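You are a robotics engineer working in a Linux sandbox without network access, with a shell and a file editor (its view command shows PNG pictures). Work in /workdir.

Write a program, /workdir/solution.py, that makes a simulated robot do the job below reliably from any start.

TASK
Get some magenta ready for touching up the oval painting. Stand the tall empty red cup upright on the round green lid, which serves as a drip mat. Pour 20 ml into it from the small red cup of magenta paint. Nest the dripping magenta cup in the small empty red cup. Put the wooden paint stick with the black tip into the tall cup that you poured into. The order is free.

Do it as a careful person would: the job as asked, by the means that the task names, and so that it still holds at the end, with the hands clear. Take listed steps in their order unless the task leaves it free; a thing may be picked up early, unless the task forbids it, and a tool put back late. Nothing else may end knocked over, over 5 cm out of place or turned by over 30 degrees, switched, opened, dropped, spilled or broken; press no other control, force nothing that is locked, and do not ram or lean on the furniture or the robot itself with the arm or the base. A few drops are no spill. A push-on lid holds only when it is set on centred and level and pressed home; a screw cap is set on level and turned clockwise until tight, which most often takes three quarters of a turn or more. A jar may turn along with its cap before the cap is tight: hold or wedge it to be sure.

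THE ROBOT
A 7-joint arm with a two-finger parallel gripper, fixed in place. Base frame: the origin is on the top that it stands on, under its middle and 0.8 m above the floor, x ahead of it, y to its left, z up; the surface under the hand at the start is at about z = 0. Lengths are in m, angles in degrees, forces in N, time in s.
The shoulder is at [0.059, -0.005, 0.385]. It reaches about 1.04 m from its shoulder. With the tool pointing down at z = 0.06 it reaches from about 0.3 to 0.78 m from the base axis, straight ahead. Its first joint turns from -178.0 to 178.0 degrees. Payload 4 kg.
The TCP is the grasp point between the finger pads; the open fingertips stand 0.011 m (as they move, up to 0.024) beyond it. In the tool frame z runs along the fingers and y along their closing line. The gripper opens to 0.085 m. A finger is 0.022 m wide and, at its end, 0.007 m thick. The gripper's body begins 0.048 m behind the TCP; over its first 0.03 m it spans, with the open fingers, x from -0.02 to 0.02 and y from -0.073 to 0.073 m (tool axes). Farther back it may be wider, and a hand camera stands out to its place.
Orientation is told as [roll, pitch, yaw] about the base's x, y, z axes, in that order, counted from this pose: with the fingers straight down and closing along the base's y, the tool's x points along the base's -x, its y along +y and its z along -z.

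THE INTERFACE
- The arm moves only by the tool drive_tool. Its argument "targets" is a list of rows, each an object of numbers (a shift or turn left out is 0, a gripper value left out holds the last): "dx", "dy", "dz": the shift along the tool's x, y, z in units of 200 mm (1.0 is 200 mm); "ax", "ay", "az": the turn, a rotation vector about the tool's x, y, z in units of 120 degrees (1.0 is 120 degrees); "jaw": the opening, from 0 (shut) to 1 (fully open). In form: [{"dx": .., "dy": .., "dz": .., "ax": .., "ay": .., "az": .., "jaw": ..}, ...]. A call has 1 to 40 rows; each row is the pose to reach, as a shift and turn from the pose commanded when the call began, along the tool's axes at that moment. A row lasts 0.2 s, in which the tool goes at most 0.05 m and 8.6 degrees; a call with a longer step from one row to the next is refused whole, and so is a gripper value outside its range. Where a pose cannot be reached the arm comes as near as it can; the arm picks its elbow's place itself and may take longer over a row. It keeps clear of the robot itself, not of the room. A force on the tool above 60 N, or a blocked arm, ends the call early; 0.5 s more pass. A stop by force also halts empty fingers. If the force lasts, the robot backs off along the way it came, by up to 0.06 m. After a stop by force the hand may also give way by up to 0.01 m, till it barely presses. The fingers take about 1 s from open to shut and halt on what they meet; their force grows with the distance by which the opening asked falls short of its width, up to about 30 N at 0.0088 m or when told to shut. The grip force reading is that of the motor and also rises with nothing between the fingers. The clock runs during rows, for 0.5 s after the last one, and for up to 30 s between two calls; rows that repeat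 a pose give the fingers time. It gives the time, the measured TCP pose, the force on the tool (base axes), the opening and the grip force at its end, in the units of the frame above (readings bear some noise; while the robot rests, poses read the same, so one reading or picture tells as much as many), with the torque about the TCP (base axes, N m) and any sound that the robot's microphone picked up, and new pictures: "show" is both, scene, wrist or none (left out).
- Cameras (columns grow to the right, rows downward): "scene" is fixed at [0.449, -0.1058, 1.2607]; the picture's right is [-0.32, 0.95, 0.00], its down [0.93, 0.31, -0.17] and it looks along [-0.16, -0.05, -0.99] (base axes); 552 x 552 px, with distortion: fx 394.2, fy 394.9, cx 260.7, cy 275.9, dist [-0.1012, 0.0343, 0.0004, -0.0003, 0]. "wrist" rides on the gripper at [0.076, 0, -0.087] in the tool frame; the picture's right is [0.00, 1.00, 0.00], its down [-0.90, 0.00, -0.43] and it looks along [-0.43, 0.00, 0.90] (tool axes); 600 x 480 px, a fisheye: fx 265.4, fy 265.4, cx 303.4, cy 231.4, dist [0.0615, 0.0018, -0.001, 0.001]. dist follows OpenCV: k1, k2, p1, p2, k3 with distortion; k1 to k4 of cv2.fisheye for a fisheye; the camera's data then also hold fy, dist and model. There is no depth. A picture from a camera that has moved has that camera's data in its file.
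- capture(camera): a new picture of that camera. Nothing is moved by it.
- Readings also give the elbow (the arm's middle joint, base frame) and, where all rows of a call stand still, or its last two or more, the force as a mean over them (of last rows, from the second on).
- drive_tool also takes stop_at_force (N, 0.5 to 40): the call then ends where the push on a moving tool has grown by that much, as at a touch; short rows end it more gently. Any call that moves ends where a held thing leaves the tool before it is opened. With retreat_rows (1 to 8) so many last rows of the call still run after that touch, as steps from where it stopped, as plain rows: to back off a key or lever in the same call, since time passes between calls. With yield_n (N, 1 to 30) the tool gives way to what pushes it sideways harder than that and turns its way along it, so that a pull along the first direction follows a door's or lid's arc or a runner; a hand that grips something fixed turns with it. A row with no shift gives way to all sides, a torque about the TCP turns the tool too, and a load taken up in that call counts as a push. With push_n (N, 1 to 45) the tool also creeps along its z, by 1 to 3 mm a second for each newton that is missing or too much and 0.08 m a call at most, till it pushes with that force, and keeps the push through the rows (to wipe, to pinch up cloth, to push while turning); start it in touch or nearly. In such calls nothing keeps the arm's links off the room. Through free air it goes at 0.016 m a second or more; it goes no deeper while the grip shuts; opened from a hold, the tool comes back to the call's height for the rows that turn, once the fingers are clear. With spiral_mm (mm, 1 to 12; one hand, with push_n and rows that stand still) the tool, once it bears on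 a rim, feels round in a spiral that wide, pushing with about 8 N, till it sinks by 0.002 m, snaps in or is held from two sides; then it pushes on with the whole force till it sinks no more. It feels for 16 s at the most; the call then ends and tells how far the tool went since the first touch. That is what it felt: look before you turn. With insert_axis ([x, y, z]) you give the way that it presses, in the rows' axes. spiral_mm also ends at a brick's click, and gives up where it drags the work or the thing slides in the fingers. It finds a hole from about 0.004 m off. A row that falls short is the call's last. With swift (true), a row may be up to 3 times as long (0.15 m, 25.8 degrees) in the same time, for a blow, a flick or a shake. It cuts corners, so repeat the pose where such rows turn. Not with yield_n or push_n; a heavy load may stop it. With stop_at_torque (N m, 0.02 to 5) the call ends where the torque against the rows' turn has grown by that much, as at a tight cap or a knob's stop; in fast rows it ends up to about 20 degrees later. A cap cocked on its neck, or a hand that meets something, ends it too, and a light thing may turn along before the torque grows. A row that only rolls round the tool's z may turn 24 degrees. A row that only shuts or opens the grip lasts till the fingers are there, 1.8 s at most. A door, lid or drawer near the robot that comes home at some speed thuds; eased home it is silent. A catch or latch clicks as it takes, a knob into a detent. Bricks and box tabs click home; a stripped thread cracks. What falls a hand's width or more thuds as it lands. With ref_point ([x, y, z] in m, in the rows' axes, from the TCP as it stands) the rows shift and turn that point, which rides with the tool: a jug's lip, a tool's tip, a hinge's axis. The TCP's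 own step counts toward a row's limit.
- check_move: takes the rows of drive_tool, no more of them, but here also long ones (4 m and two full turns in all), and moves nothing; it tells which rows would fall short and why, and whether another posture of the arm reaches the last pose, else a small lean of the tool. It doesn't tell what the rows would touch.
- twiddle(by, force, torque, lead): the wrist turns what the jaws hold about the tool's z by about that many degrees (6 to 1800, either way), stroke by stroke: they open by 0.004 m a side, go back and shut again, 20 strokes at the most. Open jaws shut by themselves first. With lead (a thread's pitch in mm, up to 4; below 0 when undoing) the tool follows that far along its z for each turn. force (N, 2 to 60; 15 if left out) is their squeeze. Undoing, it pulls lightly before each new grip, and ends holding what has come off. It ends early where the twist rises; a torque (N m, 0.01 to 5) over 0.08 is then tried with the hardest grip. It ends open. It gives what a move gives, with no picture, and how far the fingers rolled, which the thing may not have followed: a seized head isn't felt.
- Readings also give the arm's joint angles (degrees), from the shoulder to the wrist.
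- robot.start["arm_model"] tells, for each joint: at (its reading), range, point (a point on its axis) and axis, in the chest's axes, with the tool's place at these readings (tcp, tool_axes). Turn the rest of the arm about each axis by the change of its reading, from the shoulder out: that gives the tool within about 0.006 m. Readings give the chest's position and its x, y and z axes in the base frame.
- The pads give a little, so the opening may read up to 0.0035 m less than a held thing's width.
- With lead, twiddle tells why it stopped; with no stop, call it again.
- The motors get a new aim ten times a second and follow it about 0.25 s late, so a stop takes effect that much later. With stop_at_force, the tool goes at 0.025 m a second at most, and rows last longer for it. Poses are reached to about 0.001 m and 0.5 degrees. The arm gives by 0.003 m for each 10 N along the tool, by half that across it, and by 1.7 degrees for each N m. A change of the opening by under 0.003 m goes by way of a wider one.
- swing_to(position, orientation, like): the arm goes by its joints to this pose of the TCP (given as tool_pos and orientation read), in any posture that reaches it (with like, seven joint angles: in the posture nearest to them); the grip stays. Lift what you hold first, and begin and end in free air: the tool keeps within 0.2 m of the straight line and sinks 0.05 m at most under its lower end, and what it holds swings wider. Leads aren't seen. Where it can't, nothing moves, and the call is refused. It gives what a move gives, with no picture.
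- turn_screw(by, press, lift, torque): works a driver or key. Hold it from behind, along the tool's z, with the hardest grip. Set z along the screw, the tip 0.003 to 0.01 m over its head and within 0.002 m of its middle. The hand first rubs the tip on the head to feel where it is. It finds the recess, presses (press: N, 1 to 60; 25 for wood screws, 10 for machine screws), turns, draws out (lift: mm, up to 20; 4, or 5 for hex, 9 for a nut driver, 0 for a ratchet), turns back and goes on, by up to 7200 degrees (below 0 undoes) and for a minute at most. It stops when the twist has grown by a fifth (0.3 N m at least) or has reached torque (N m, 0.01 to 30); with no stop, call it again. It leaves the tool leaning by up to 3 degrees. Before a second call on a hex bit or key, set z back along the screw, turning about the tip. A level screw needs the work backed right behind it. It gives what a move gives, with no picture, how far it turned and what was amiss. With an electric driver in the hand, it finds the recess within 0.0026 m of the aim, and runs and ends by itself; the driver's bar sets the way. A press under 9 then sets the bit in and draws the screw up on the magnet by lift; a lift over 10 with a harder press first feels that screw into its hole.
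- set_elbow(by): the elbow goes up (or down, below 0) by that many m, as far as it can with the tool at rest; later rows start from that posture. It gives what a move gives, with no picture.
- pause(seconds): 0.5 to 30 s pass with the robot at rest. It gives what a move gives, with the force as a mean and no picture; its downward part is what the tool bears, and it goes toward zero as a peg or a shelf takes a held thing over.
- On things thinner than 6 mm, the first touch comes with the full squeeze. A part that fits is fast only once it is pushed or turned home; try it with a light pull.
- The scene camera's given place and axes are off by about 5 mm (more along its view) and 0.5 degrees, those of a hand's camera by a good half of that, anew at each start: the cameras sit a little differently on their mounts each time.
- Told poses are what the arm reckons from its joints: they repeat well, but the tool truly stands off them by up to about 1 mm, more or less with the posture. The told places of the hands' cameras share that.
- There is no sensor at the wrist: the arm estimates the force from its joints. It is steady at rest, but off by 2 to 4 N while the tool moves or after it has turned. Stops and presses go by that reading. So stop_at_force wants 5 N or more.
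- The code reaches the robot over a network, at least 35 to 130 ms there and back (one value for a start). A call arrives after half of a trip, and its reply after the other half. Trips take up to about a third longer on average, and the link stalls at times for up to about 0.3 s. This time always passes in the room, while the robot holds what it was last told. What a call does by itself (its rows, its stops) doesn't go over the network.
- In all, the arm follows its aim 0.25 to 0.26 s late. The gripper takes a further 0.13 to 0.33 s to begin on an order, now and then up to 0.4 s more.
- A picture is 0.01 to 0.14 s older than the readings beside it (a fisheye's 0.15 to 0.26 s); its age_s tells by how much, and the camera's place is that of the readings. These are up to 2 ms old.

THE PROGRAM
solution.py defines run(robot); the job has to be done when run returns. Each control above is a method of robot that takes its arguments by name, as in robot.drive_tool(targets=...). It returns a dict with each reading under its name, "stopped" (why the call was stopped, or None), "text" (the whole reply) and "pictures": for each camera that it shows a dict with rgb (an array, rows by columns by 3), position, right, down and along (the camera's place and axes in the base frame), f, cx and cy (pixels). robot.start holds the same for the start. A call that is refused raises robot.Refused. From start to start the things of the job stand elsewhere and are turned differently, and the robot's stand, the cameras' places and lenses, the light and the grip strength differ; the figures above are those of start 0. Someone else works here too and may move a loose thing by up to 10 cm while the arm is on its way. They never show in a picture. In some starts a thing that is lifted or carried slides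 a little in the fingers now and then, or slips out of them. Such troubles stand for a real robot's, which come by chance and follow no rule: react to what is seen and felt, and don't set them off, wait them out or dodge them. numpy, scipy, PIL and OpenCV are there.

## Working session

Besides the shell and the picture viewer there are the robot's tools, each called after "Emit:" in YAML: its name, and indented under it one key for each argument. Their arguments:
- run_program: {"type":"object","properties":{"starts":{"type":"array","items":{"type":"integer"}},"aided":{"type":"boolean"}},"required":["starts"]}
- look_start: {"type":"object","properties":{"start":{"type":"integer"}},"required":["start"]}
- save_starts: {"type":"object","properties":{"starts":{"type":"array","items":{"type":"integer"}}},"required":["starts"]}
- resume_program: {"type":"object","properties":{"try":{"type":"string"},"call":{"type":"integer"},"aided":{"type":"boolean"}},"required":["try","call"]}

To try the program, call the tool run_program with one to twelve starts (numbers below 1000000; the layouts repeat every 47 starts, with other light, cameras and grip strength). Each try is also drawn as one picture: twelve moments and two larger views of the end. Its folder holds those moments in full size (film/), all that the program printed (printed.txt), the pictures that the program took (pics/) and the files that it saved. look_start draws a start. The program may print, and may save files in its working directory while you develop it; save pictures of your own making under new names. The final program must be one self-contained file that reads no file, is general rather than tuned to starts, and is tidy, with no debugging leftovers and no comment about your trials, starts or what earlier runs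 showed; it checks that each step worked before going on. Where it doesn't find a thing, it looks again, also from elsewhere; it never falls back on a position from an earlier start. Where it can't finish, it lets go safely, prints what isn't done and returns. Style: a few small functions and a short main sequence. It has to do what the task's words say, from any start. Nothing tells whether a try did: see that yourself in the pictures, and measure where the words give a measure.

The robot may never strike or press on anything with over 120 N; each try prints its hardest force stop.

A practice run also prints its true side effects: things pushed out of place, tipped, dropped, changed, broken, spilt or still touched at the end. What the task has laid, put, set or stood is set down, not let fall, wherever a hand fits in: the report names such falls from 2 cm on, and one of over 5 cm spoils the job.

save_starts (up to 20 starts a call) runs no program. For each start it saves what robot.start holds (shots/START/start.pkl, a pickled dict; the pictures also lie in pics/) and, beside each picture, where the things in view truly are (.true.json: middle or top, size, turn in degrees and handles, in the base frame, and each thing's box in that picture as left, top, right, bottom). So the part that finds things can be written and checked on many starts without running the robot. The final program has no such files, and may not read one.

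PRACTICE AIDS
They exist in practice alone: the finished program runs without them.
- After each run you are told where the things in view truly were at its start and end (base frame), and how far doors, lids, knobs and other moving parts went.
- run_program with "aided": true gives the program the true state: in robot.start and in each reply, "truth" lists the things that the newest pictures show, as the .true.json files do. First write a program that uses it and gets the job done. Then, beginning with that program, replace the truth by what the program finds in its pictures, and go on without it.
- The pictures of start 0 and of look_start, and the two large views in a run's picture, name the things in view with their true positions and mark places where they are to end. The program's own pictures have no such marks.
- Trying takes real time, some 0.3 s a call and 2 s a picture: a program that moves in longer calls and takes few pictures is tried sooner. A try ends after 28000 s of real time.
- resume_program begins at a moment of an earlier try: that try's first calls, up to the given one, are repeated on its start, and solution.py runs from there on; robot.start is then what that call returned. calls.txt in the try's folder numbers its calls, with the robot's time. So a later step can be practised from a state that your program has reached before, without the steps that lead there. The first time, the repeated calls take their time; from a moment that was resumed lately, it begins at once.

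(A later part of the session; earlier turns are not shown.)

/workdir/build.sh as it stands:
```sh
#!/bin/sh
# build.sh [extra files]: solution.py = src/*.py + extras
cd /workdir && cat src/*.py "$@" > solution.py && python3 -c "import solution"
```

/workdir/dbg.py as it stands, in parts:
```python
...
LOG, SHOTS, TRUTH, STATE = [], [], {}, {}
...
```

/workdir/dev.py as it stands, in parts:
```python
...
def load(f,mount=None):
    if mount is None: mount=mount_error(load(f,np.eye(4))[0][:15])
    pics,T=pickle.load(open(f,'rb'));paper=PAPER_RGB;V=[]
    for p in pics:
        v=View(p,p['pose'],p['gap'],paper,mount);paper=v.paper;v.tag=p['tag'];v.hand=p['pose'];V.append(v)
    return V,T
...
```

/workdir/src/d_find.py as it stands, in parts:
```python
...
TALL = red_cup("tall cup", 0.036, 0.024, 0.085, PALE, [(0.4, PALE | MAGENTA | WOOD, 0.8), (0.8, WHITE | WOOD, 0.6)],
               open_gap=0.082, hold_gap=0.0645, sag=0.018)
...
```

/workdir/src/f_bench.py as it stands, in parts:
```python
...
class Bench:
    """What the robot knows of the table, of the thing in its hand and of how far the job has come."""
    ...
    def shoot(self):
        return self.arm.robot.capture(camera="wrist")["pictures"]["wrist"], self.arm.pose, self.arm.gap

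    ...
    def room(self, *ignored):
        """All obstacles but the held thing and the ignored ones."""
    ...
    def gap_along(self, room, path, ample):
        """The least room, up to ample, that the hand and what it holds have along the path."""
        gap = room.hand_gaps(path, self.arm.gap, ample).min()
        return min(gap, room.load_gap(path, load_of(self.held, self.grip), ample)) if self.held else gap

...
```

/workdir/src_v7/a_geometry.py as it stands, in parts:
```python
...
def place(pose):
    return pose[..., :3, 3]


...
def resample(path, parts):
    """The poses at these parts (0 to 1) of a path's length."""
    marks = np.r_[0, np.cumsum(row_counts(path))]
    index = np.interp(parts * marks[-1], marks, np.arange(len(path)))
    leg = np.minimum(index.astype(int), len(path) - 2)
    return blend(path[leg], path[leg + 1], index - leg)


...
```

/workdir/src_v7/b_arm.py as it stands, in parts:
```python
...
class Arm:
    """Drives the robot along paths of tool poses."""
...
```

```bash
cd /workdir; python3 - <<'EOF'
import glob,json
for f in sorted(glob.glob('runs/060_start552/pics/*wrist.json'))[10:40]:
    print(f[-14:-11],json.load(open(f))['position'],end='; ')
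EOF
echo; cut -c1-100 runs/060_start552/calls.txt | sed -n 40,135p | tr '\n' ';'
```

```text
036 [0.1516, -0.5158, 0.4729]; 040 [0.2493, -0.1788, 0.381]; 044 [0.0089, -0.2538, 0.3813]; 052 [0.0339, -0.3311, 0.1667]; 054 [0.0382, -0.329, 0.138]; 067 [0.2468, -0.1817, 0.3835]; 071 [0.0072, -0.2546, 0.3821]; 074 [0.1894, -0.3665, 0.4468]; 078 [0.4181, -0.1037, 0.4476]; 081 [0.4331, 0.0391, 0.4463]; 085 [0.2252, 0.3357, 0.4466]; 088 [0.038, 0.3944, 0.4459]; 091 [0.0164, 0.5213, 0.4735]; 095 [0.3603, 0.4262, 0.4727]; 098 [0.5641, 0.1365, 0.4735]; 101 [0.5346, -0.2216, 0.4722]; 105 [0.2814, -0.4743, 0.4737]; 108 [0.2622, -0.2542, 0.3833]; 112 [0.0335, -0.3237, 0.384]; 117 [0.511, -0.6245, 0.4048]; 120 [0.2959, -0.7332, 0.4056]; 123 [0.4363, -0.7429, 0.4054]; 129 [0.4654, -0.7173, 0.2049]; 131 [0.464, -0.7387, 0.1849]; 137 [0.4647, -0.77, 0.2353]; 142 [0.0477, -0.5579, 0.3249]; 154 [0.2617, -0.2531, 0.3819]; 157 [0.0313, -0.3215, 0.3842]; 161 [0.5105, -0.6256, 0.4054]; 165 [0.2954, -0.7333, 0.4041]; 
40 73.5 s pause;41 74.7 s check_move;42 77.9 s drive_tool;43 78.0 s capture;44 79.7 s drive_tool;45 79.8 s capture;46 82.6 s drive_tool;47 85.6 s drive_tool;48 88.0 s drive_tool;49 90.7 s drive_tool;50 92.9 s drive_tool;51 94.5 s pause;52 97.6 s swing_to;53 97.8 s check_move;54 100.8 s drive_tool;55 100.9 s capture;56 101.0 s check_move;57 105.3 s drive_tool;58 105.4 s capture;59 106.0 s check_move;60 108.6 s drive_tool;61 108.7 s capture;62 108.8 s check_move;63 113.7 s drive_tool;64 113.8 s capture;65 113.9 s check_move;66 116.9 s drive_tool;67 117.0 s capture;68 117.2 s check_move;69 122.6 s drive_tool;70 122.7 s capture;71 122.8 s check_move;72 125.1 s drive_tool;73 125.2 s capture;74 125.3 s check_move;75 127.3 s drive_tool;76 127.5 s capture;77 127.6 s check_move;78 130.6 s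 drive_tool;79 130.7 s capture;80 130.8 s check_move;81 133.9 s drive_tool;82 134.0 s capture;83 134.1 s check_move;84 137.1 s drive_tool;85 137.3 s capture;86 137.4 s check_move;87 140.4 s drive_tool;88 140.5 s capture;89 143.9 s check_move;90 146.5 s drive_tool;91 146.7 s capture;92 146.8 s check_move;93 149.4 s drive_tool;94 149.5 s capture;95 154.2 s swing_to;96 154.3 s check_move;97 157.7 s drive_tool;98 157.8 s capture;99 158.0 s check_move;100 160.4 s drive_tool;101 160.5 s capture;102 160.7 s check_move;103 162.7 s drive_tool;104 162.8 s capture;105 166.2 s drive_tool;106 167.8 s pause;107 168.2 s check_move;108 171.6 s drive_tool;109 171.8 s capture;110 173.4 s drive_tool;111 173.6 s capture;112 176.6 s drive_tool;113 178.0 s drive_tool;114 179.6 s pause;115 182.2 s drive_tool;116 182.4 s capture;117 183.9 s check_move;118 189.7 s drive_tool;119 195.5 s drive_tool;120 195.6 s capture;121 197.3 s drive_tool;122 198.9 s pause;123 201.3 s drive_tool;124 202.7 s drive_tool;125 204.0 s drive_tool;126 205.7 s pause;127 211.1 s swing_to;128 211.3 s check_move;129 214.1 s drive_tool;130 214.2 s capture;131 214.3 s check_move;132 216.9 s drive_tool;133 217.1 s capture;134 220.4 s swing_to;135 220.5 s check_move;
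```

View /workdir/runs/060_start552/film.png

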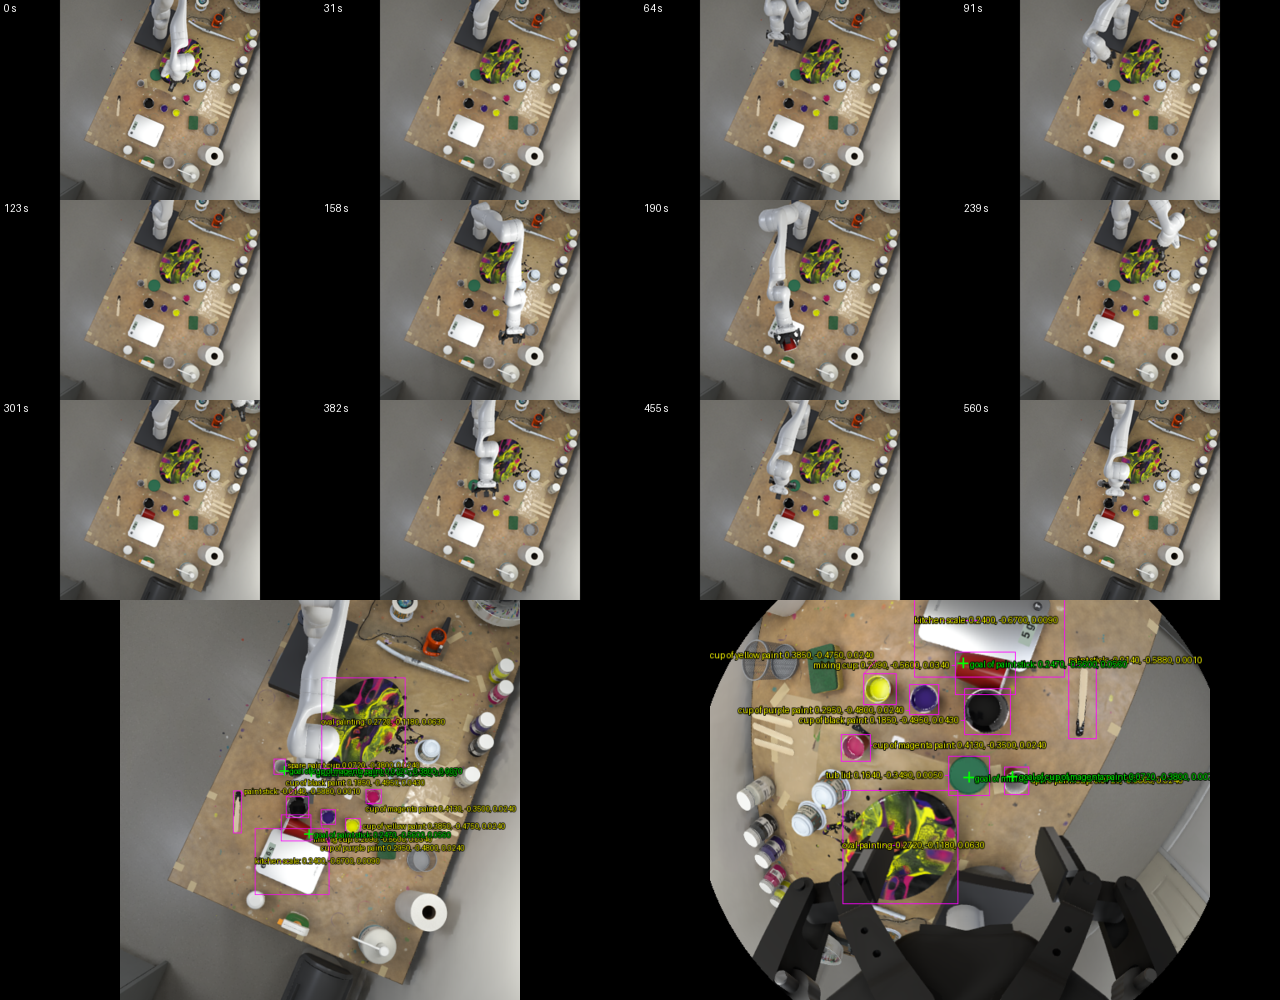

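```bash
cd /workdir; python3 - <<'EOF'
import cv2,numpy as np,json
d='runs/060_start552/pics/'
ims=[cv2.imread(d+'%03d_wrist.png'%i) for i in (54,67,123,131,137,142)]
cv2.imwrite('v/m.jpg',np.vstack([np.hstack(ims[:3]),np.hstack(ims[3:])]))
EOF
```

```text
(no output)
```

View /workdir/v/m.jpg

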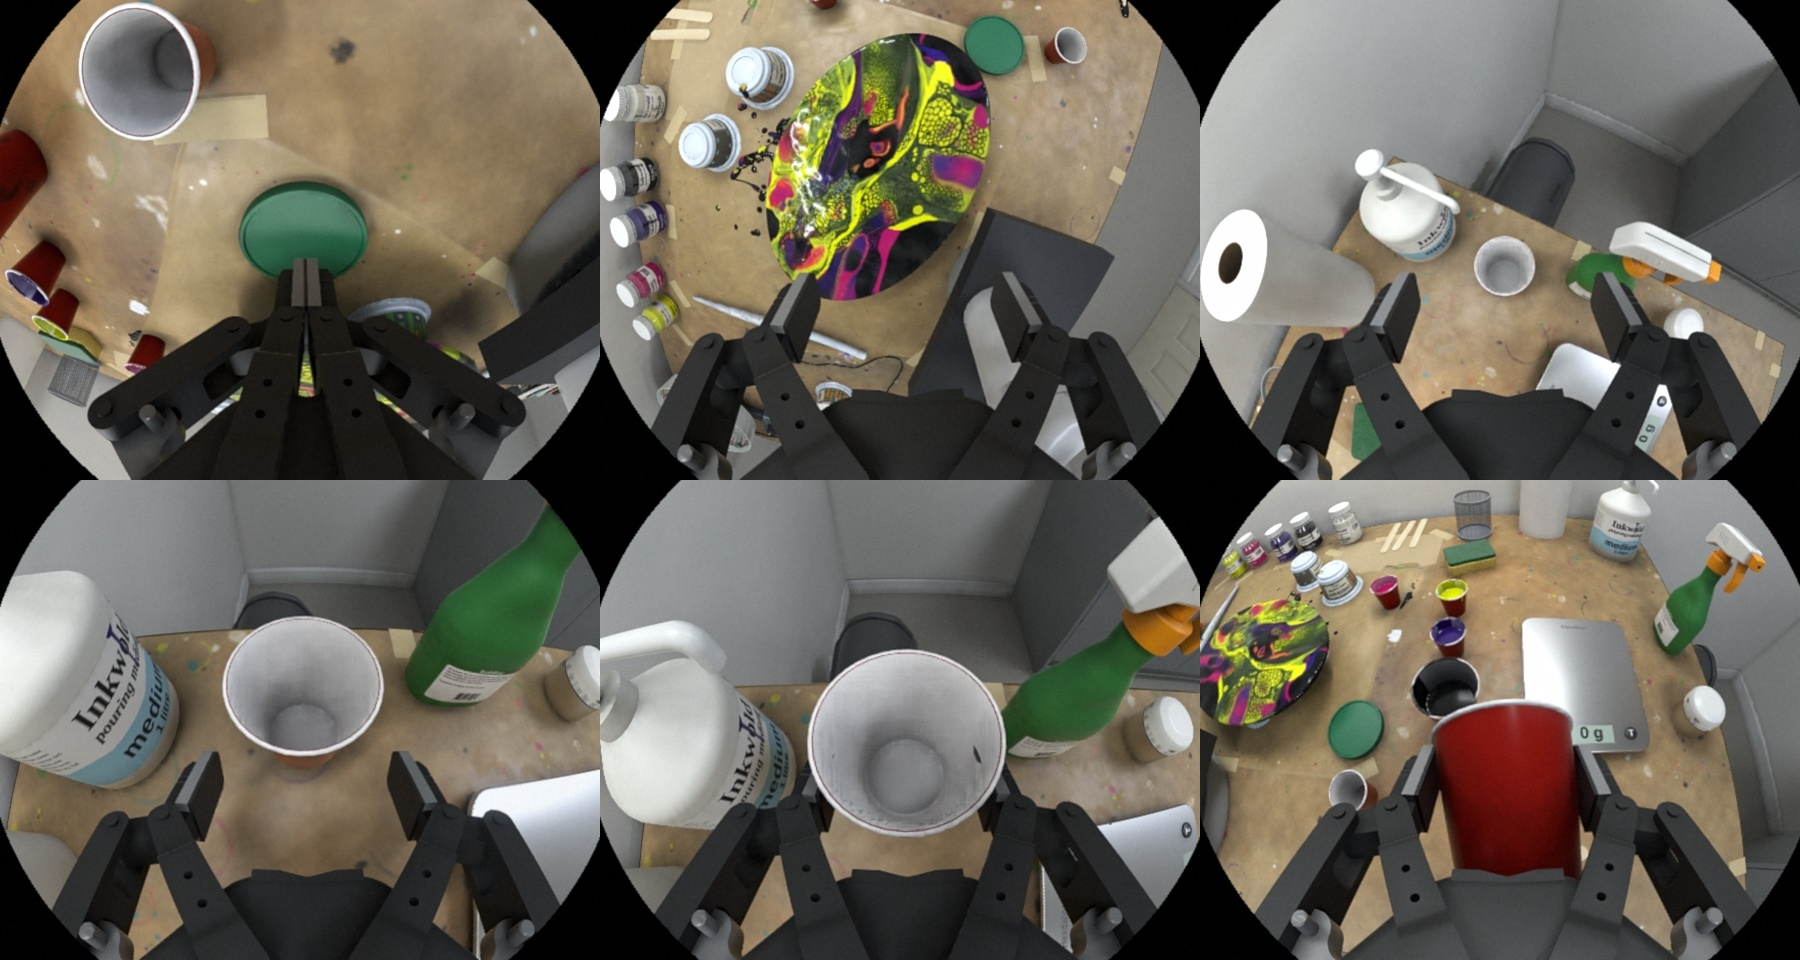

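```bash
cd /workdir; cat > x.py <<'EOF'
class Done(Exception): pass
_travel = Bench.travel
def travel(b, room, goal, then=()):
    if b.held is not TALL: return _travel(b, room, goal, then)
    arm = b.arm
    def follow(path, speed=1.0, **o):
        path = np.array([arm.pose, *path])
        pickle.dump(dict(path=path, pts=room.tree.data, grip=b.grip, solid=b.clutter.cells[b.clutter.solid]), open('path.pkl', 'wb'))
        for p in resample(path, np.linspace(0, 0.6, 19)[1:]):
            Arm.follow(arm, [p], 0.55); b.shoot(); t = TRUTH['mixing cup']
            print(np.round(place(p), 3), t['centre'], t['tilt'], '%.3f' % b.gap_along(room, [p, p], 0.06))
        print([(n, t['centre'], t.get('size')) for n, t in TRUTH.items() if 'spray' in n or 'pump' in n or 'jug' in n])
        raise Done()
    arm.follow = follow
    return _travel(b, room, goal, then)
Bench.travel = travel
EOF
./build.sh dbg.py x.py
```

```text
(no output)
```

Emit:
run_program:
  starts: [552]
  aided: true

```text
start 552: the program ran to its end; ended at 168 s after 117 calls; force stops 0; side effects: cup mix is still touched; picture: runs/061_start552/film.png
truly, at the start (base frame, m): mixing cup middle [0.465, -0.803, 0.043], turned -56.0 degrees; tub lid middle [0.144, -0.269, 0.005], turned 147.0 degrees; cup of magenta paint middle [0.413, -0.35, 0.024], turned -29.0 degrees; spare paint cup middle [0.072, -0.38, 0.024], turned 132.0 degrees; paint stick middle [-0.014, -0.588, 0.001], turned 20.0 degrees; cup of purple paint middle [0.295, -0.48, 0.024], turned -159.0 degrees; cup of black paint middle [0.185, -0.495, 0.043], turned -90.0 degrees; cup of yellow paint middle [0.385, -0.475, 0.024], turned -160.0 degrees; oval painting middle [0.272, -0.118, 0.063],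 turned -105.0 degrees; yoghurt pot middle [0.472, -0.217, 0.03], turned 53.0 degrees; sponge middle [0.524, -0.489, 0.016]
truly, at the end (base frame, m): mixing cup middle [0.15, -0.622, 0.363], turned -7.0 degrees; tub lid middle [0.127, -0.279, 0.005], turned 147.0 degrees; cup of magenta paint middle [0.413, -0.35, 0.024], turned -29.0 degrees; spare paint cup middle [0.072, -0.38, 0.024], turned 132.0 degrees; paint stick middle [-0.014, -0.588, 0.001], turned 20.0 degrees; small spray bottle trigger middle [0.299, -0.85, 0.18], turned to -0.0 degrees (shut 0.0, open 20.0); cup of black paint middle [0.185, -0.495, 0.043], turned -90.0 degrees; kitchen scale tare button middle [0.154, -0.725, 0.019], slid to -0.0 (shut 0.0, open 0.002); kitchen scale middle [0.24, -0.67, 0.009], turned -90.0 degrees; dial middle [0.18, -0.84, 0.048], turned to 0.0 degrees (shut 0.0, open 355.0); cup of purple paint middle [0.295, -0.48, 0.024], turned -159.0 degrees; small spray bottle middle [0.33, -0.85, 0.112], turned 0.0 degrees; kitchen timer middle [0.18, -0.84, 0.017], turned -80.0 degrees
truly, parts that move: blower switch slides from 0 (shut) to 9 (open) mm: 0 at the start, 0 to 0 on the way, 0 at the end; spinner knob turns from 0 (shut) to 90 (open) degrees: 0 at the start, 0 to 0 on the way, 0 at the end; kitchen scale tare button slides from 0 (shut) to 2 (open) mm: -0 at the start, -0 to -0 on the way, -0 at the end; small spray bottle trigger turns from 0 (shut) to 20 (open) degrees: -0 at the start, -0 to -0 on the way, -0 at the end; medium pump slides from 0 (shut) to 13 (open) mm: -0 at the start, -0 to -0 on the way, -0 at the end; dial turns from 0 (shut) to 355 (open) degrees: 0 at the start, 0 to 0 on the way, 0 at the end
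[ 0.487 -0.765  0.128] [0.486, -0.782, 0.112] 1 0.033
[ 0.487 -0.765  0.166] [0.486, -0.781, 0.149] 1 0.033
[ 0.487 -0.765  0.203] [0.487, -0.781, 0.187] 1 0.033
[ 0.487 -0.765  0.241] [0.485, -0.781, 0.224] 1 0.037
[ 0.487 -0.765  0.278] [0.487, -0.781, 0.261] 1 0.047
[ 0.487 -0.765  0.316] [0.486, -0.782, 0.3] 1 0.056
[ 0.487 -0.765  0.353] [0.486, -0.78, 0.336] 1 0.060
[ 0.476 -0.764  0.38 ] [0.476, -0.779, 0.364] 1 0.060
[ 0.439 -0.757  0.38 ] [0.441, -0.773, 0.363] 1 0.057
[ 0.403 -0.748  0.38 ] [0.405, -0.763, 0.363] 1 0.051
[ 0.367 -0.737  0.38 ] [0.37, -0.753, 0.363] 1 0.051
[ 0.331 -0.725  0.38 ] [0.336, -0.74, 0.363] 1 0.053
[ 0.297 -0.71   0.38 ] [0.303, -0.725, 0.362] 1 0.060
[ 0.263 -0.694  0.38 ] [0.27, -0.708, 0.363] 1 0.052
[ 0.23  -0.676  0.38 ] [0.238, -0.689, 0.363] 1 0.051
[ 0.198 -0.657  0.38 ] [0.207, -0.669, 0.363] 1 0.051
[ 0.167 -0.635  0.38 ] [0.178, -0.646, 0.363] 1 0.051
[ 0.138 -0.612  0.38 ] [0.149, -0.622, 0.363] 1 0.051
[('small spray bottle trigger', [0.299, -0.85, 0.18], None), ('medium pump', [0.6, -0.81, 0.196], None), ('medium jug', [0.62, -0.81, 0.082], [0.112, 0.112, 0.164]), ('small spray bottle', [0.33, -0.85, 0.112], [0.099, 0.052, 0.225])]
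~~~^^^^^^^^^^^^
  File "solution.py", line 1347, in run
    steps[0](bench)
    ~~~~~~~~^^^^^^^
  File "solution.py", line 1235, in stand_tall_cup
    path = bring(bench, STAND)(STAND.path)
           ~~~~~^^^^^^^^^^^^^^
  File "solution.py", line 1128, in bring
    move = bench.approach(ranked(room, job.thing, ways))
  File "solution.py", line 1391, in g
    try: r = f(*a, **k)
             ~^^^^^^^^^
  File "solution.py", line 874, in approach
    if self.travel(room, move.way_in[0], [*move.way_in[1:], *move.way_out]):
       ~~~~~~~~~~~^^^^^^^^^^^^^^^^^^^^^^^^^^^^^^^^^^^^^^^^^^^^^^^^^^^^^^^^^
  File "solution.py", line 1457, in travel
    return _travel(b, room, goal, then)
  File "solution.py", line 867, in travel
    arm.follow(way, 0.55 if self.held else 1.0)
    ~~~~~~~~~~^^^^^^^^^^^^^^^^^^^^^^^^^^^^^^^^^
  File "solution.py", line 1455, in follow
    raise Done()
<run_path>.Done
```

```bash
cd /workdir && ./build.sh && cmp solution.py sol_060.py && wc -l src/*.py
```

```text
  121 src/a_geometry.py
  132 src/b_arm.py
  155 src/c_view.py
  179 src/d_find.py
   82 src/e_map.py
  230 src/f_bench.py
  306 src/g_skills.py
  148 src/h_job.py
 1353 total
```

```bash
cd /workdir && cat src/g_skills.py src/h_job.py
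```

```text
# ---------------------------------------------------------------- moves

# A held thing goes along path, in the target's frame; from aside metres away the camera sees the target beside it.
Job = namedtuple("Job", "thing target path aside spins")
NESTED_HEIGHT = 0.026
CUP_FLOOR, FLOOR_RADIUS, WALL_SLOPE = 0.0015, 0.0251, 0.115  # inside the tall cup


def upright(pose):
    return shift(*place(pose))


def backed(pose, distance=0.07):
    return pose @ shift(z=-distance)


def way_from_painting(bench, thing, wanted):
    """The shortest shift that takes a round thing's middle the wanted distance from the painting's edge."""
    if PAINTING not in bench.poses or thing is STICK:
        return np.zeros(3)
    spot, painting = place(bench.poses[thing]), bench.poses[PAINTING]
    offsets = (spot - apply(painting, painting_outline(0, 0, 720))) * [1, 1, 0]
    nearest = offsets[norm(offsets, axis=1).argmin()]
    side = -1 if over_painting(spot, painting) else 1
    return side * nearest / norm(nearest) * max(wanted - side * norm(nearest), 0)


def fingertip(tilt):
    """The leaning hand with the lowest corner of its nearly shut fingertips at the origin."""
    return lean(tilt) @ shift(0.011 * np.sign(tilt), 0, -0.0235)


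def cradle_grips():
    """The thin tall cup is not squeezed: the pads close round its narrow part, and it hangs between their edges."""
    return [(shift(-0.0035, 0, CRADLE_HEIGHT) @ lean(tilt) @ shift(-0.011, 0, -0.005), abs(tilt - 42) / 200)
            for tilt in (35, 42, 50, 58, 67)]


def rim_grips(*tilts):
    """Grips on a small cup; with the camera right above its rim, a slip would be hard to see."""
    return [(shift(z=PAINT.height + 0.001) @ lean(tilt), abs(tilt) / 200 + 0.5 * (tilt > 10)) for tilt in tilts]


def stick_grips():
    """The flatter the fingertips lie, the longer the piece of the stick's thin edge that they hold."""
    return [(shift(-0.11) @ yaw(turn) @ fingertip(tilt), abs(tilt) / 40 + 0.15 * (tilt * (90 - turn) < 0) + turn / 900)
            for turn in (0, 180) for tilt in (-20, -12, 12, 20)]


def taking_moves(bench, thing, grip):
    aside = way_from_painting(bench, thing, thing.radius + 0.012)
    lifts = [shift(z=0.004), shift(*aside[:2], 0.004), shift(*aside[:2], 0.075)]
    moves = []
    for anchor in [np.eye(4)] if thing is STICK else yaw(HEADINGS):
        grasp = bench.poses[thing] @ anchor @ grip
        moves.append(Move(anchor, grip, [backed(grasp), grasp], [lift @ grasp for lift in lifts]))
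    return moves


def setting_path(height):
    return shift(z=height + np.array([0.075, 0.035, 0]))


def pouring_path(last):
    """The magenta cup tipping up to this angle, its lip over the tall cup's middle and its foot just above the rim."""
    angles = np.linspace(0, last, 9)
    lip = shift(0.008, 0, TALL.height + 0.012 + PAINT.height * np.cos(np.radians(angles + 9)))
    return lip @ pitch(angles) @ shift(-PAINT.radius, 0, -PAINT.height)


def leaning_stick(x, z, slant):
    return shift(x, 0, z) @ pitch(90 - slant) @ shift(-STICK_TIP)


def dipping_path():
    """The stick going in steeply and then leaning toward the rim."""
    return np.array([leaning_stick(0.004, TALL.height + 0.04, 12), leaning_stick(0.008, 0.019, 12),
                     leaning_stick(0.013, 0.01, 26)])


STAND = Job(TALL, LID, setting_path(LID.height), 0.16, [0])
POUR = Job(PAINT, TALL, pouring_path(66), 0.06, [0, 180])
NEST = Job(PAINT, SPARE, setting_path(NESTED_HEIGHT), 0.07, [0])
DIP = Job(STICK, TALL, dipping_path(), 0.09, [0])


def job_ranking(bench, room, job, grip):
    moves = []
    for spun in yaw(job.spins) @ grip:
        for anchor in yaw(HEADINGS):
            work = bench.poses[job.target] @ anchor @ job.path @ spun
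            moves.append(Move(anchor, spun, work, [work[0] if job is POUR else backed(work[-1])]))
    return ranked(room, job.thing, moves)


def with_lookouts(bench, job, move):
    """The move, begun from each of the places where the held thing does not hide the target."""
    start = move.way_in[0]
    facing = yaw(heading(start))
    attitudes = facing @ lean([25, -20]) if job is DIP else [shift(*-place(start)) @ start]
    over = shift(*place(bench.poses[job.target])[:2], place(start)[2]) @ facing
    for side in (180, 115, 245):
        for spot in place(over @ yaw(side) @ shift(job.aside * np.array([1, 1.3, 1.45]), 0, [0.01, 0.01, 0.08])):
            for lookout in shift(*spot) @ attitudes:
                hidden = 1 - bench.share_in_sight(job.target, lookout)
                if hidden < 0.45:
                    risk = bench.share_at_risk(middle(job.thing, lookout @ inv(move.grip)))
                    dislike = 0.15 * (side != 180) + 2 * hidden ** 2 + 0.3 * risk
                    yield move._replace(way_in=[lookout, *move.way_in], dislike=dislike)


# ---------------------------------------------------------------- skills

def sight(bench, thing, view):
    """Sees that the thing is still about where it was; returns the motion that brings a plan up to date."""
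    before = bench.poses[thing]
    if not bench.confirm(thing, [view]):
        raise Trouble(f"the {thing.name} is no longer where it was")
    return bench.poses[thing] @ inv(before)


def close_in(bench, thing, ranking, to_touch):
    """Brings the hand in by the best move, looking on the way; returns the move, fitted to where the thing is.

    With to_touch, the hand goes on until the fingertips press lightly on what lies there.
    """
    arm = bench.arm
    move = bench.approach(ranking)
    change = sight(bench, thing, bench.look())
    arm.follow([change @ backed(move.way_in[-1], 0.04)], 0.5)
    change = sight(bench, thing, bench.look()) @ change
    goal = change @ move.way_in[-1]
    if arm.follow([backed(goal, 0.035), shift(z=0.005 * to_touch) @ goal], 0.12, stop_at_force=10):
        raise Trouble("the hand met something on its way in")
    if to_touch:
        if not arm.follow([shift(z=-0.005) @ goal], 0.025, stop_at_force=5):
            raise Trouble("the fingertips found nothing to touch")
        arm.follow([shift(z=-0.001) @ arm.pose])
    return move._replace(way_out=change @ np.array(move.way_out))


def grasp(bench, thing, grips, jobs):
    """Takes hold of the thing with the grip that best suits both the taking and the jobs; returns the way out."""
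    arm, room = bench.arm, bench.room(thing)
    rooms = [bench.room(thing, job.target) for job in jobs]
    ranking = []
    for grip, dislike in grips:
        dislike += 0.2 * sum(np.allclose(grip, used) for used in bench.used_grips)
        options = ranked(room, thing, taking_moves(bench, thing, grip), taking=True)
        for job, job_room in zip(jobs, rooms) if options else []:
            dislike += min((price for price, _ in job_ranking(bench, job_room, job, grip)), default=np.inf)
        ranking += [(price + dislike, move) for price, move in options if np.isfinite(dislike)]
    arm.set_gap(thing.open_gap)
    move = close_in(bench, thing, sorted(ranking, key=lambda option: option[0]), to_touch=thing is STICK)
    arm.set_gap(thing.hold_gap)
    bench.held, bench.grip = thing, inv(bench.poses[thing] @ move.anchor) @ arm.pose
    bench.way_back = move.way_out[::-1] @ inv(bench.grip)
    feel_hold(bench)
    return move.way_out


def take(bench, thing, grips, jobs):
    way_out = grasp(bench, thing, grips, jobs)
    if thing.marks is not None:
        note_pattern(bench, bench.look())
    bench.arm.follow(way_out, 0.25)
    view = bench.look()
    check_hold(bench, view)
    if thing is PAINT:
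        note_pattern(bench, view)  # on the table the painting may have hidden a part of it


def note_pattern(bench, view):
    bench.pattern = pattern(view, bench.held, bench.held_pose()[None])[0]


def feel_hold(bench):
    """A squeezed thing keeps the fingers a little wider than they were told."""
    thing = bench.held
    if not thing.sag and not 0.0008 < bench.arm.gap - thing.hold_gap < 0.009:
        raise Lost(f"the fingers do not hold the {thing.name}")


def check_hold(bench, view):
    """Sees that the thing is in the fingers and notes how it sits there; says whether it has stayed put."""
    feel_hold(bench)
    thing, before = bench.held, bench.held_pose()
    grip, score = track_cradled(view, bench.grip) if thing is TALL else track(view, thing, bench.pattern, bench.grip)
    if score > FOUND:
        bench.grip = grip
    elif thing is TALL:
        raise Lost("the tall cup is not in the fingers")
    elif thing is PAINT:
        raise Stuck("the magenta cup sits askew in the fingers")
    view.hide(apply(bench.arm.pose, load_of(thing, bench.grip)))
    bench.view_past_load = view
    slip = inv(before) @ bench.held_pose()
    return norm(place(slip)) < thing.play[0] and norm(turn_of(slip)) < thing.play[1]


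def release(bench, pose):
    """Lets go of the held thing, which then stands at the pose, and backs away."""
    thing = bench.held
    bench.arm.set_gap(thing.open_gap)
    bench.poses[thing], bench.held = pose, None
    bench.handled.add(thing)
    bench.arm.follow([backed(bench.arm.pose)], 0.3)


def put_back(bench):
    """Sets the held thing down where it was taken from."""
    above, low, _ = bench.way_back @ bench.grip
    if not bench.travel(bench.room(), above, [low]):
        raise Trouble(f"the {bench.held.name} cannot be put back")
    bench.arm.follow([shift(z=-0.004) @ low], 0.1, stop_at_force=5)
    release(bench, bench.poses[bench.held])


def bring(bench, job):
    """Carries the held thing to where the job's target is in view.

    Returns a function that turns a path of the thing in the target's frame into tool poses.
    """
    for _ in range(4):
        room, grip = bench.room(job.target), bench.grip
        ways = [way for _, move in job_ranking(bench, room, job, grip)[:12] for way in with_lookouts(bench, job, move)]
        move = bench.approach(ranked(room, job.thing, ways))
        view = bench.look()
        steady = check_hold(bench, view)
        if not bench.confirm(job.target, [view]):
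            if not bench.search_near(job.target, [view]):
                break
        elif steady:
            return lambda path: bench.poses[job.target] @ move.anchor @ path @ move.grip @ inv(grip) @ bench.grip
    put_back(bench)
    bench.locate(job.target)
    raise Trouble(f"the {job.thing.name} had to be put back for a look at the {job.target.name}")


def slide(bench, thing, spot, travel):
    """Presses the fingertips on a spot of a flat thing (in its frame) and draws it over the table."""
    arm = bench.arm
    touches = (upright(bench.poses[thing] @ shift(*spot, thing.height)) @ yaw(HEADINGS)[:, None]
               @ np.array([fingertip(tilt) for tilt in (-15, 15, 30, 45)])).reshape(-1, 4, 4)
    moves = [Move(None, None, [backed(touch), touch], shift(*travel) @ [touch, backed(touch)]) for touch in touches]
    arm.set_gap(0.0)
    close_in(bench, thing, ranked(bench.room(thing), thing, moves), to_touch=True)
    arm.follow([shift(*travel) @ arm.pose], 0.08)
    arm.follow([backed(arm.pose)], 0.3)
    arm.set_gap(MAX_GAP)
    bench.poses[thing] = shift(*travel) @ bench.poses[thing]


def watch_pour(bench):
    """A view in which the magenta cup has stayed put in the fingers and the tall cup in its place."""
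    view = bench.look()
    if not check_hold(bench, view):
        raise Trouble("the magenta cup slid in the fingers")
    sight(bench, TALL, view)
    return view


def tip(bench, hand_for):
    """Tips the magenta cup until no more runs out, lets it drip off over the tall cup and comes back."""
    arm, lookout, tipping = bench.arm, bench.arm.pose, pouring_path(bench.pouring_angle)
    arm.follow(hand_for(tipping[:1]), 0.4)
    watch_pour(bench)
    path = hand_for(tipping)
    arm.follow(path[1:5], 0.4)
    arm.follow(path[5:], 0.2)
    arm.pause(8)
    arm.follow(path[:2:-1], 0.4)
    arm.pause(3)
    arm.follow([*path[2::-1], lookout], 0.4)


def paint_volume(view, cup):
    """Millilitres in the tall cup at this pose, from how much wider than its floor the paint looks."""
    if agreement([view], [Patch(ring(0.014, 0.01, 24), MAGENTA | RED, True, 1)], cup[None])[0] < 0.35:
        return 0.0
    camera = place(view.pose)
    height = camera[2] - place(cup)[2]
    points = apply(cup, ring(np.arange(0.022, 0.032, 0.00005), CUP_FLOOR, 120))
    brightening = ndimage.gaussian_filter1d(view.colours_at(points)[..., 1], 6, axis=0, order=1)
    edge = points[brightening.argmax(axis=0), np.arange(120)]
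    at_mouth = points[100] + (camera - points[100]) * TALL.height / height
    edge = edge[norm((at_mouth - place(cup))[:, :2], axis=1) < TALL.radius - 0.003, :2]
    circle = optimize.least_squares(lambda fit: (norm(edge - fit[:2], axis=1) - fit[2]) / 0.0003,
                                    [*place(cup)[:2], 0.027], loss="cauchy", x_scale=0.001).x
    depth = (circle[2] - FLOOR_RADIUS) / (WALL_SLOPE + circle[2] / height)
    return 1e6 * np.pi * (FLOOR_RADIUS + WALL_SLOPE * depth / 2) ** 2 * depth


def sinks_in(arm, path):
    """Lowers the held cup until it touches; says whether that happens near the path's end."""
    arm.follow(path[:2], 0.3)
    touched = arm.follow([shift(z=-0.008) @ path[2]], 0.06, stop_at_force=5)
    return touched and place(arm.pose)[2] < place(path[2])[2] + 0.017


def stick_shows(views, cup):
    """Whether the colour of wood shows in the white mouth of the tall cup at this pose."""
    mouth = Patch(ring(np.array([0.012, 0.02, 0.028]), TALL.height, 60).reshape(-1, 3), WOOD | TABLE, True, 1)
    return agreement(views, [mouth], cup[None])[0] > 0.09


# ---------------------------------------------------------------- the job

def clear_lid(bench):
    """Draws the lid out from under the painting far enough for the tall cup to stand on its middle."""
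    for _ in range(3):
        bench.locate(LID)
        travel = way_from_painting(bench, LID, TALL.radius + 0.01)
        if norm(travel) < 0.006:
            return
        slide(bench, LID, 0.018 * travel[:2] / norm(travel), travel)
    raise Trouble("the lid stays under the painting")


def find_lid_under_cup(bench, views):
    for view in views:
        view.hide(apply(bench.poses[TALL], TALL.body))
    if LID in bench.poses and not bench.confirm(LID, views) and not bench.search_near(LID, views):
        del bench.poses[LID]
    bench.poses[TALL][2, 3] = LID.height if bench.stands_on(TALL, LID, LID.radius) else 0


def stand_tall_cup(bench):
    if bench.held is not TALL:
        if not bench.stands_on(TALL, LID, LID.radius):
            clear_lid(bench)
        bench.locate(TALL, 3)
        take(bench, TALL, cradle_grips(), [STAND])
    path = bring(bench, STAND)(STAND.path)
    bench.arm.follow(path[:2], 0.4)
    bench.arm.follow(path[2:], 0.1, stop_at_force=8)
    release(bench, bench.poses[LID] @ STAND.path[-1])
    find_lid_under_cup(bench, bench.locate(TALL))


def clear_spare(bench):
    """Sets the small empty cup just clear of the painting if it stands under it."""
    bench.locate(SPARE)
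    travel = way_from_painting(bench, SPARE, SPARE.radius + 0.012)
    if norm(travel) > 0.006:
        way_out = grasp(bench, SPARE, rim_grips(-40, -30, -20, 10, 20, 30, 40, 50), [])
        bench.arm.follow([*way_out[:2], shift(z=-0.004) @ way_out[1]], 0.1)
        release(bench, shift(*travel) @ bench.poses[SPARE])


def take_paint(bench, jobs):
    if bench.held is not PAINT:
        clear_spare(bench)
        bench.locate(PAINT)
        take(bench, PAINT, rim_grips(-20, -10, 0, 10, 20), jobs)


def pour_paint(bench):
    """Tipping to the same angle again pours no more, so a pour during which the cup slid is simply repeated."""
    take_paint(bench, [POUR, NEST])
    tip(bench, bring(bench, POUR))
    bench.poured = paint_volume(watch_pour(bench), bench.poses[TALL])
    if bench.poured < TARGET_ML - TOLERANCE_ML:
        bench.pouring_angle += min(TARGET_ML - bench.poured, 6) / ML_PER_DEGREE


def nest_cups(bench):
    take_paint(bench, [NEST])
    hand_for = bring(bench, NEST)
    aims = shift([0, 0, 0, 0.003, -0.003], [0, 0.003, -0.003, 0, 0])  # the foot clears the rim by only about this much
    if not any(sinks_in(bench.arm, hand_for(aim @ NEST.path)) for aim in aims):
        raise Trouble("the magenta cup does not sink into the empty one")
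    release(bench, bench.poses[SPARE] @ NEST.path[-1])
    if not bench.confirm(PAINT, [bench.look()]):
        del bench.poses[PAINT]


def draw_stick_out(bench):
    """Draws the stick over free table to a place where the hand gets at it better."""
    room, pose = bench.room(STICK), bench.poses[STICK]

    def price(travel):
        swept = apply(shift(*np.linspace(0.3 * travel, travel, 8).T) @ pose, STICK.body)
        grasps = shift(*travel) @ pose @ [grip for grip, _ in stick_grips()]
        taking = min(5, *(cost(room, STICK, Move(None, None, [backed(grasp), grasp], [])) for grasp in grasps))
        return taking + norm(place(grasps[0]) - SHOULDER) + 1000 * (0.025 - room.around(swept, 0.025).min())

    slide(bench, STICK, (-0.07, 0), min(ring(0.11, 0, 12), key=price))


def add_stick(bench):
    if bench.held is not STICK:
        bench.locate(STICK, 3)
        try:
            take(bench, STICK, stick_grips(), [DIP])
        except Stuck:
            return draw_stick_out(bench)
    try:
        path = bring(bench, DIP)(DIP.path)
        bench.arm.follow(path[:1], 0.6)
        bench.arm.follow(path[1:], 0.3)
    except Lost as trouble:
        print(f"add_stick: {trouble}")
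    release(bench, shift(*place(bench.held_pose())[:2]))
    views = bench.locate(TALL)
    bench.stick_is_in = stick_shows(views, bench.poses[TALL])
    find_lid_under_cup(bench, views)


def steps_left(bench):
    """The steps still to do, those with the held thing first."""
    steps = [(stand_tall_cup, TALL, bench.stands_on(TALL, LID, 0.012)),
             (pour_paint, PAINT, bench.poured >= TARGET_ML - TOLERANCE_ML),
             (nest_cups, PAINT, bench.stands_on(PAINT, SPARE, 0.008)),
             (add_stick, STICK, bench.stick_is_in)]
    return [step for step, thing, done in sorted(steps, key=lambda step: step[1] is not bench.held) if not done]


def recover(bench, trouble):
    """Gets the hand clear, and empty unless the step can go on with what it holds."""
    arm = bench.arm
    try:
        if bench.held and isinstance(trouble, Lost):
            release(bench, bench.poses[bench.held])
        elif bench.held and isinstance(trouble, Stuck):
            put_back(bench)
        elif place(arm.pose)[2] < 0.15:
            arm.follow([shift(z=0.06) @ arm.pose if bench.held else backed(arm.pose)], 0.3)
        if not bench.held:
            arm.follow([within_reach(shift(z=max(0.3 - place(arm.pose)[2], 0.01)) @ arm.pose)], 0.7)
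    except Trouble as further:
        print(f"While getting clear: {further}")
    if not bench.held:
        arm.set_gap(MAX_GAP)
        arm.unwind()


def run(robot):
    bench = Bench(Arm(robot))
    bench.arm.unwind()
    bench.survey()
    tries = []
    while (steps := steps_left(bench)) and tries.count(steps[0]) < 5:
        tries.append(steps[0])
        try:
            steps[0](bench)
        except Trouble as trouble:
            print(f"{steps[0].__name__}: {trouble}")
            recover(bench, trouble)
    if steps:
        recover(bench, Stuck())
        print("Not done:", ", ".join(step.__name__ for step in steps))
```

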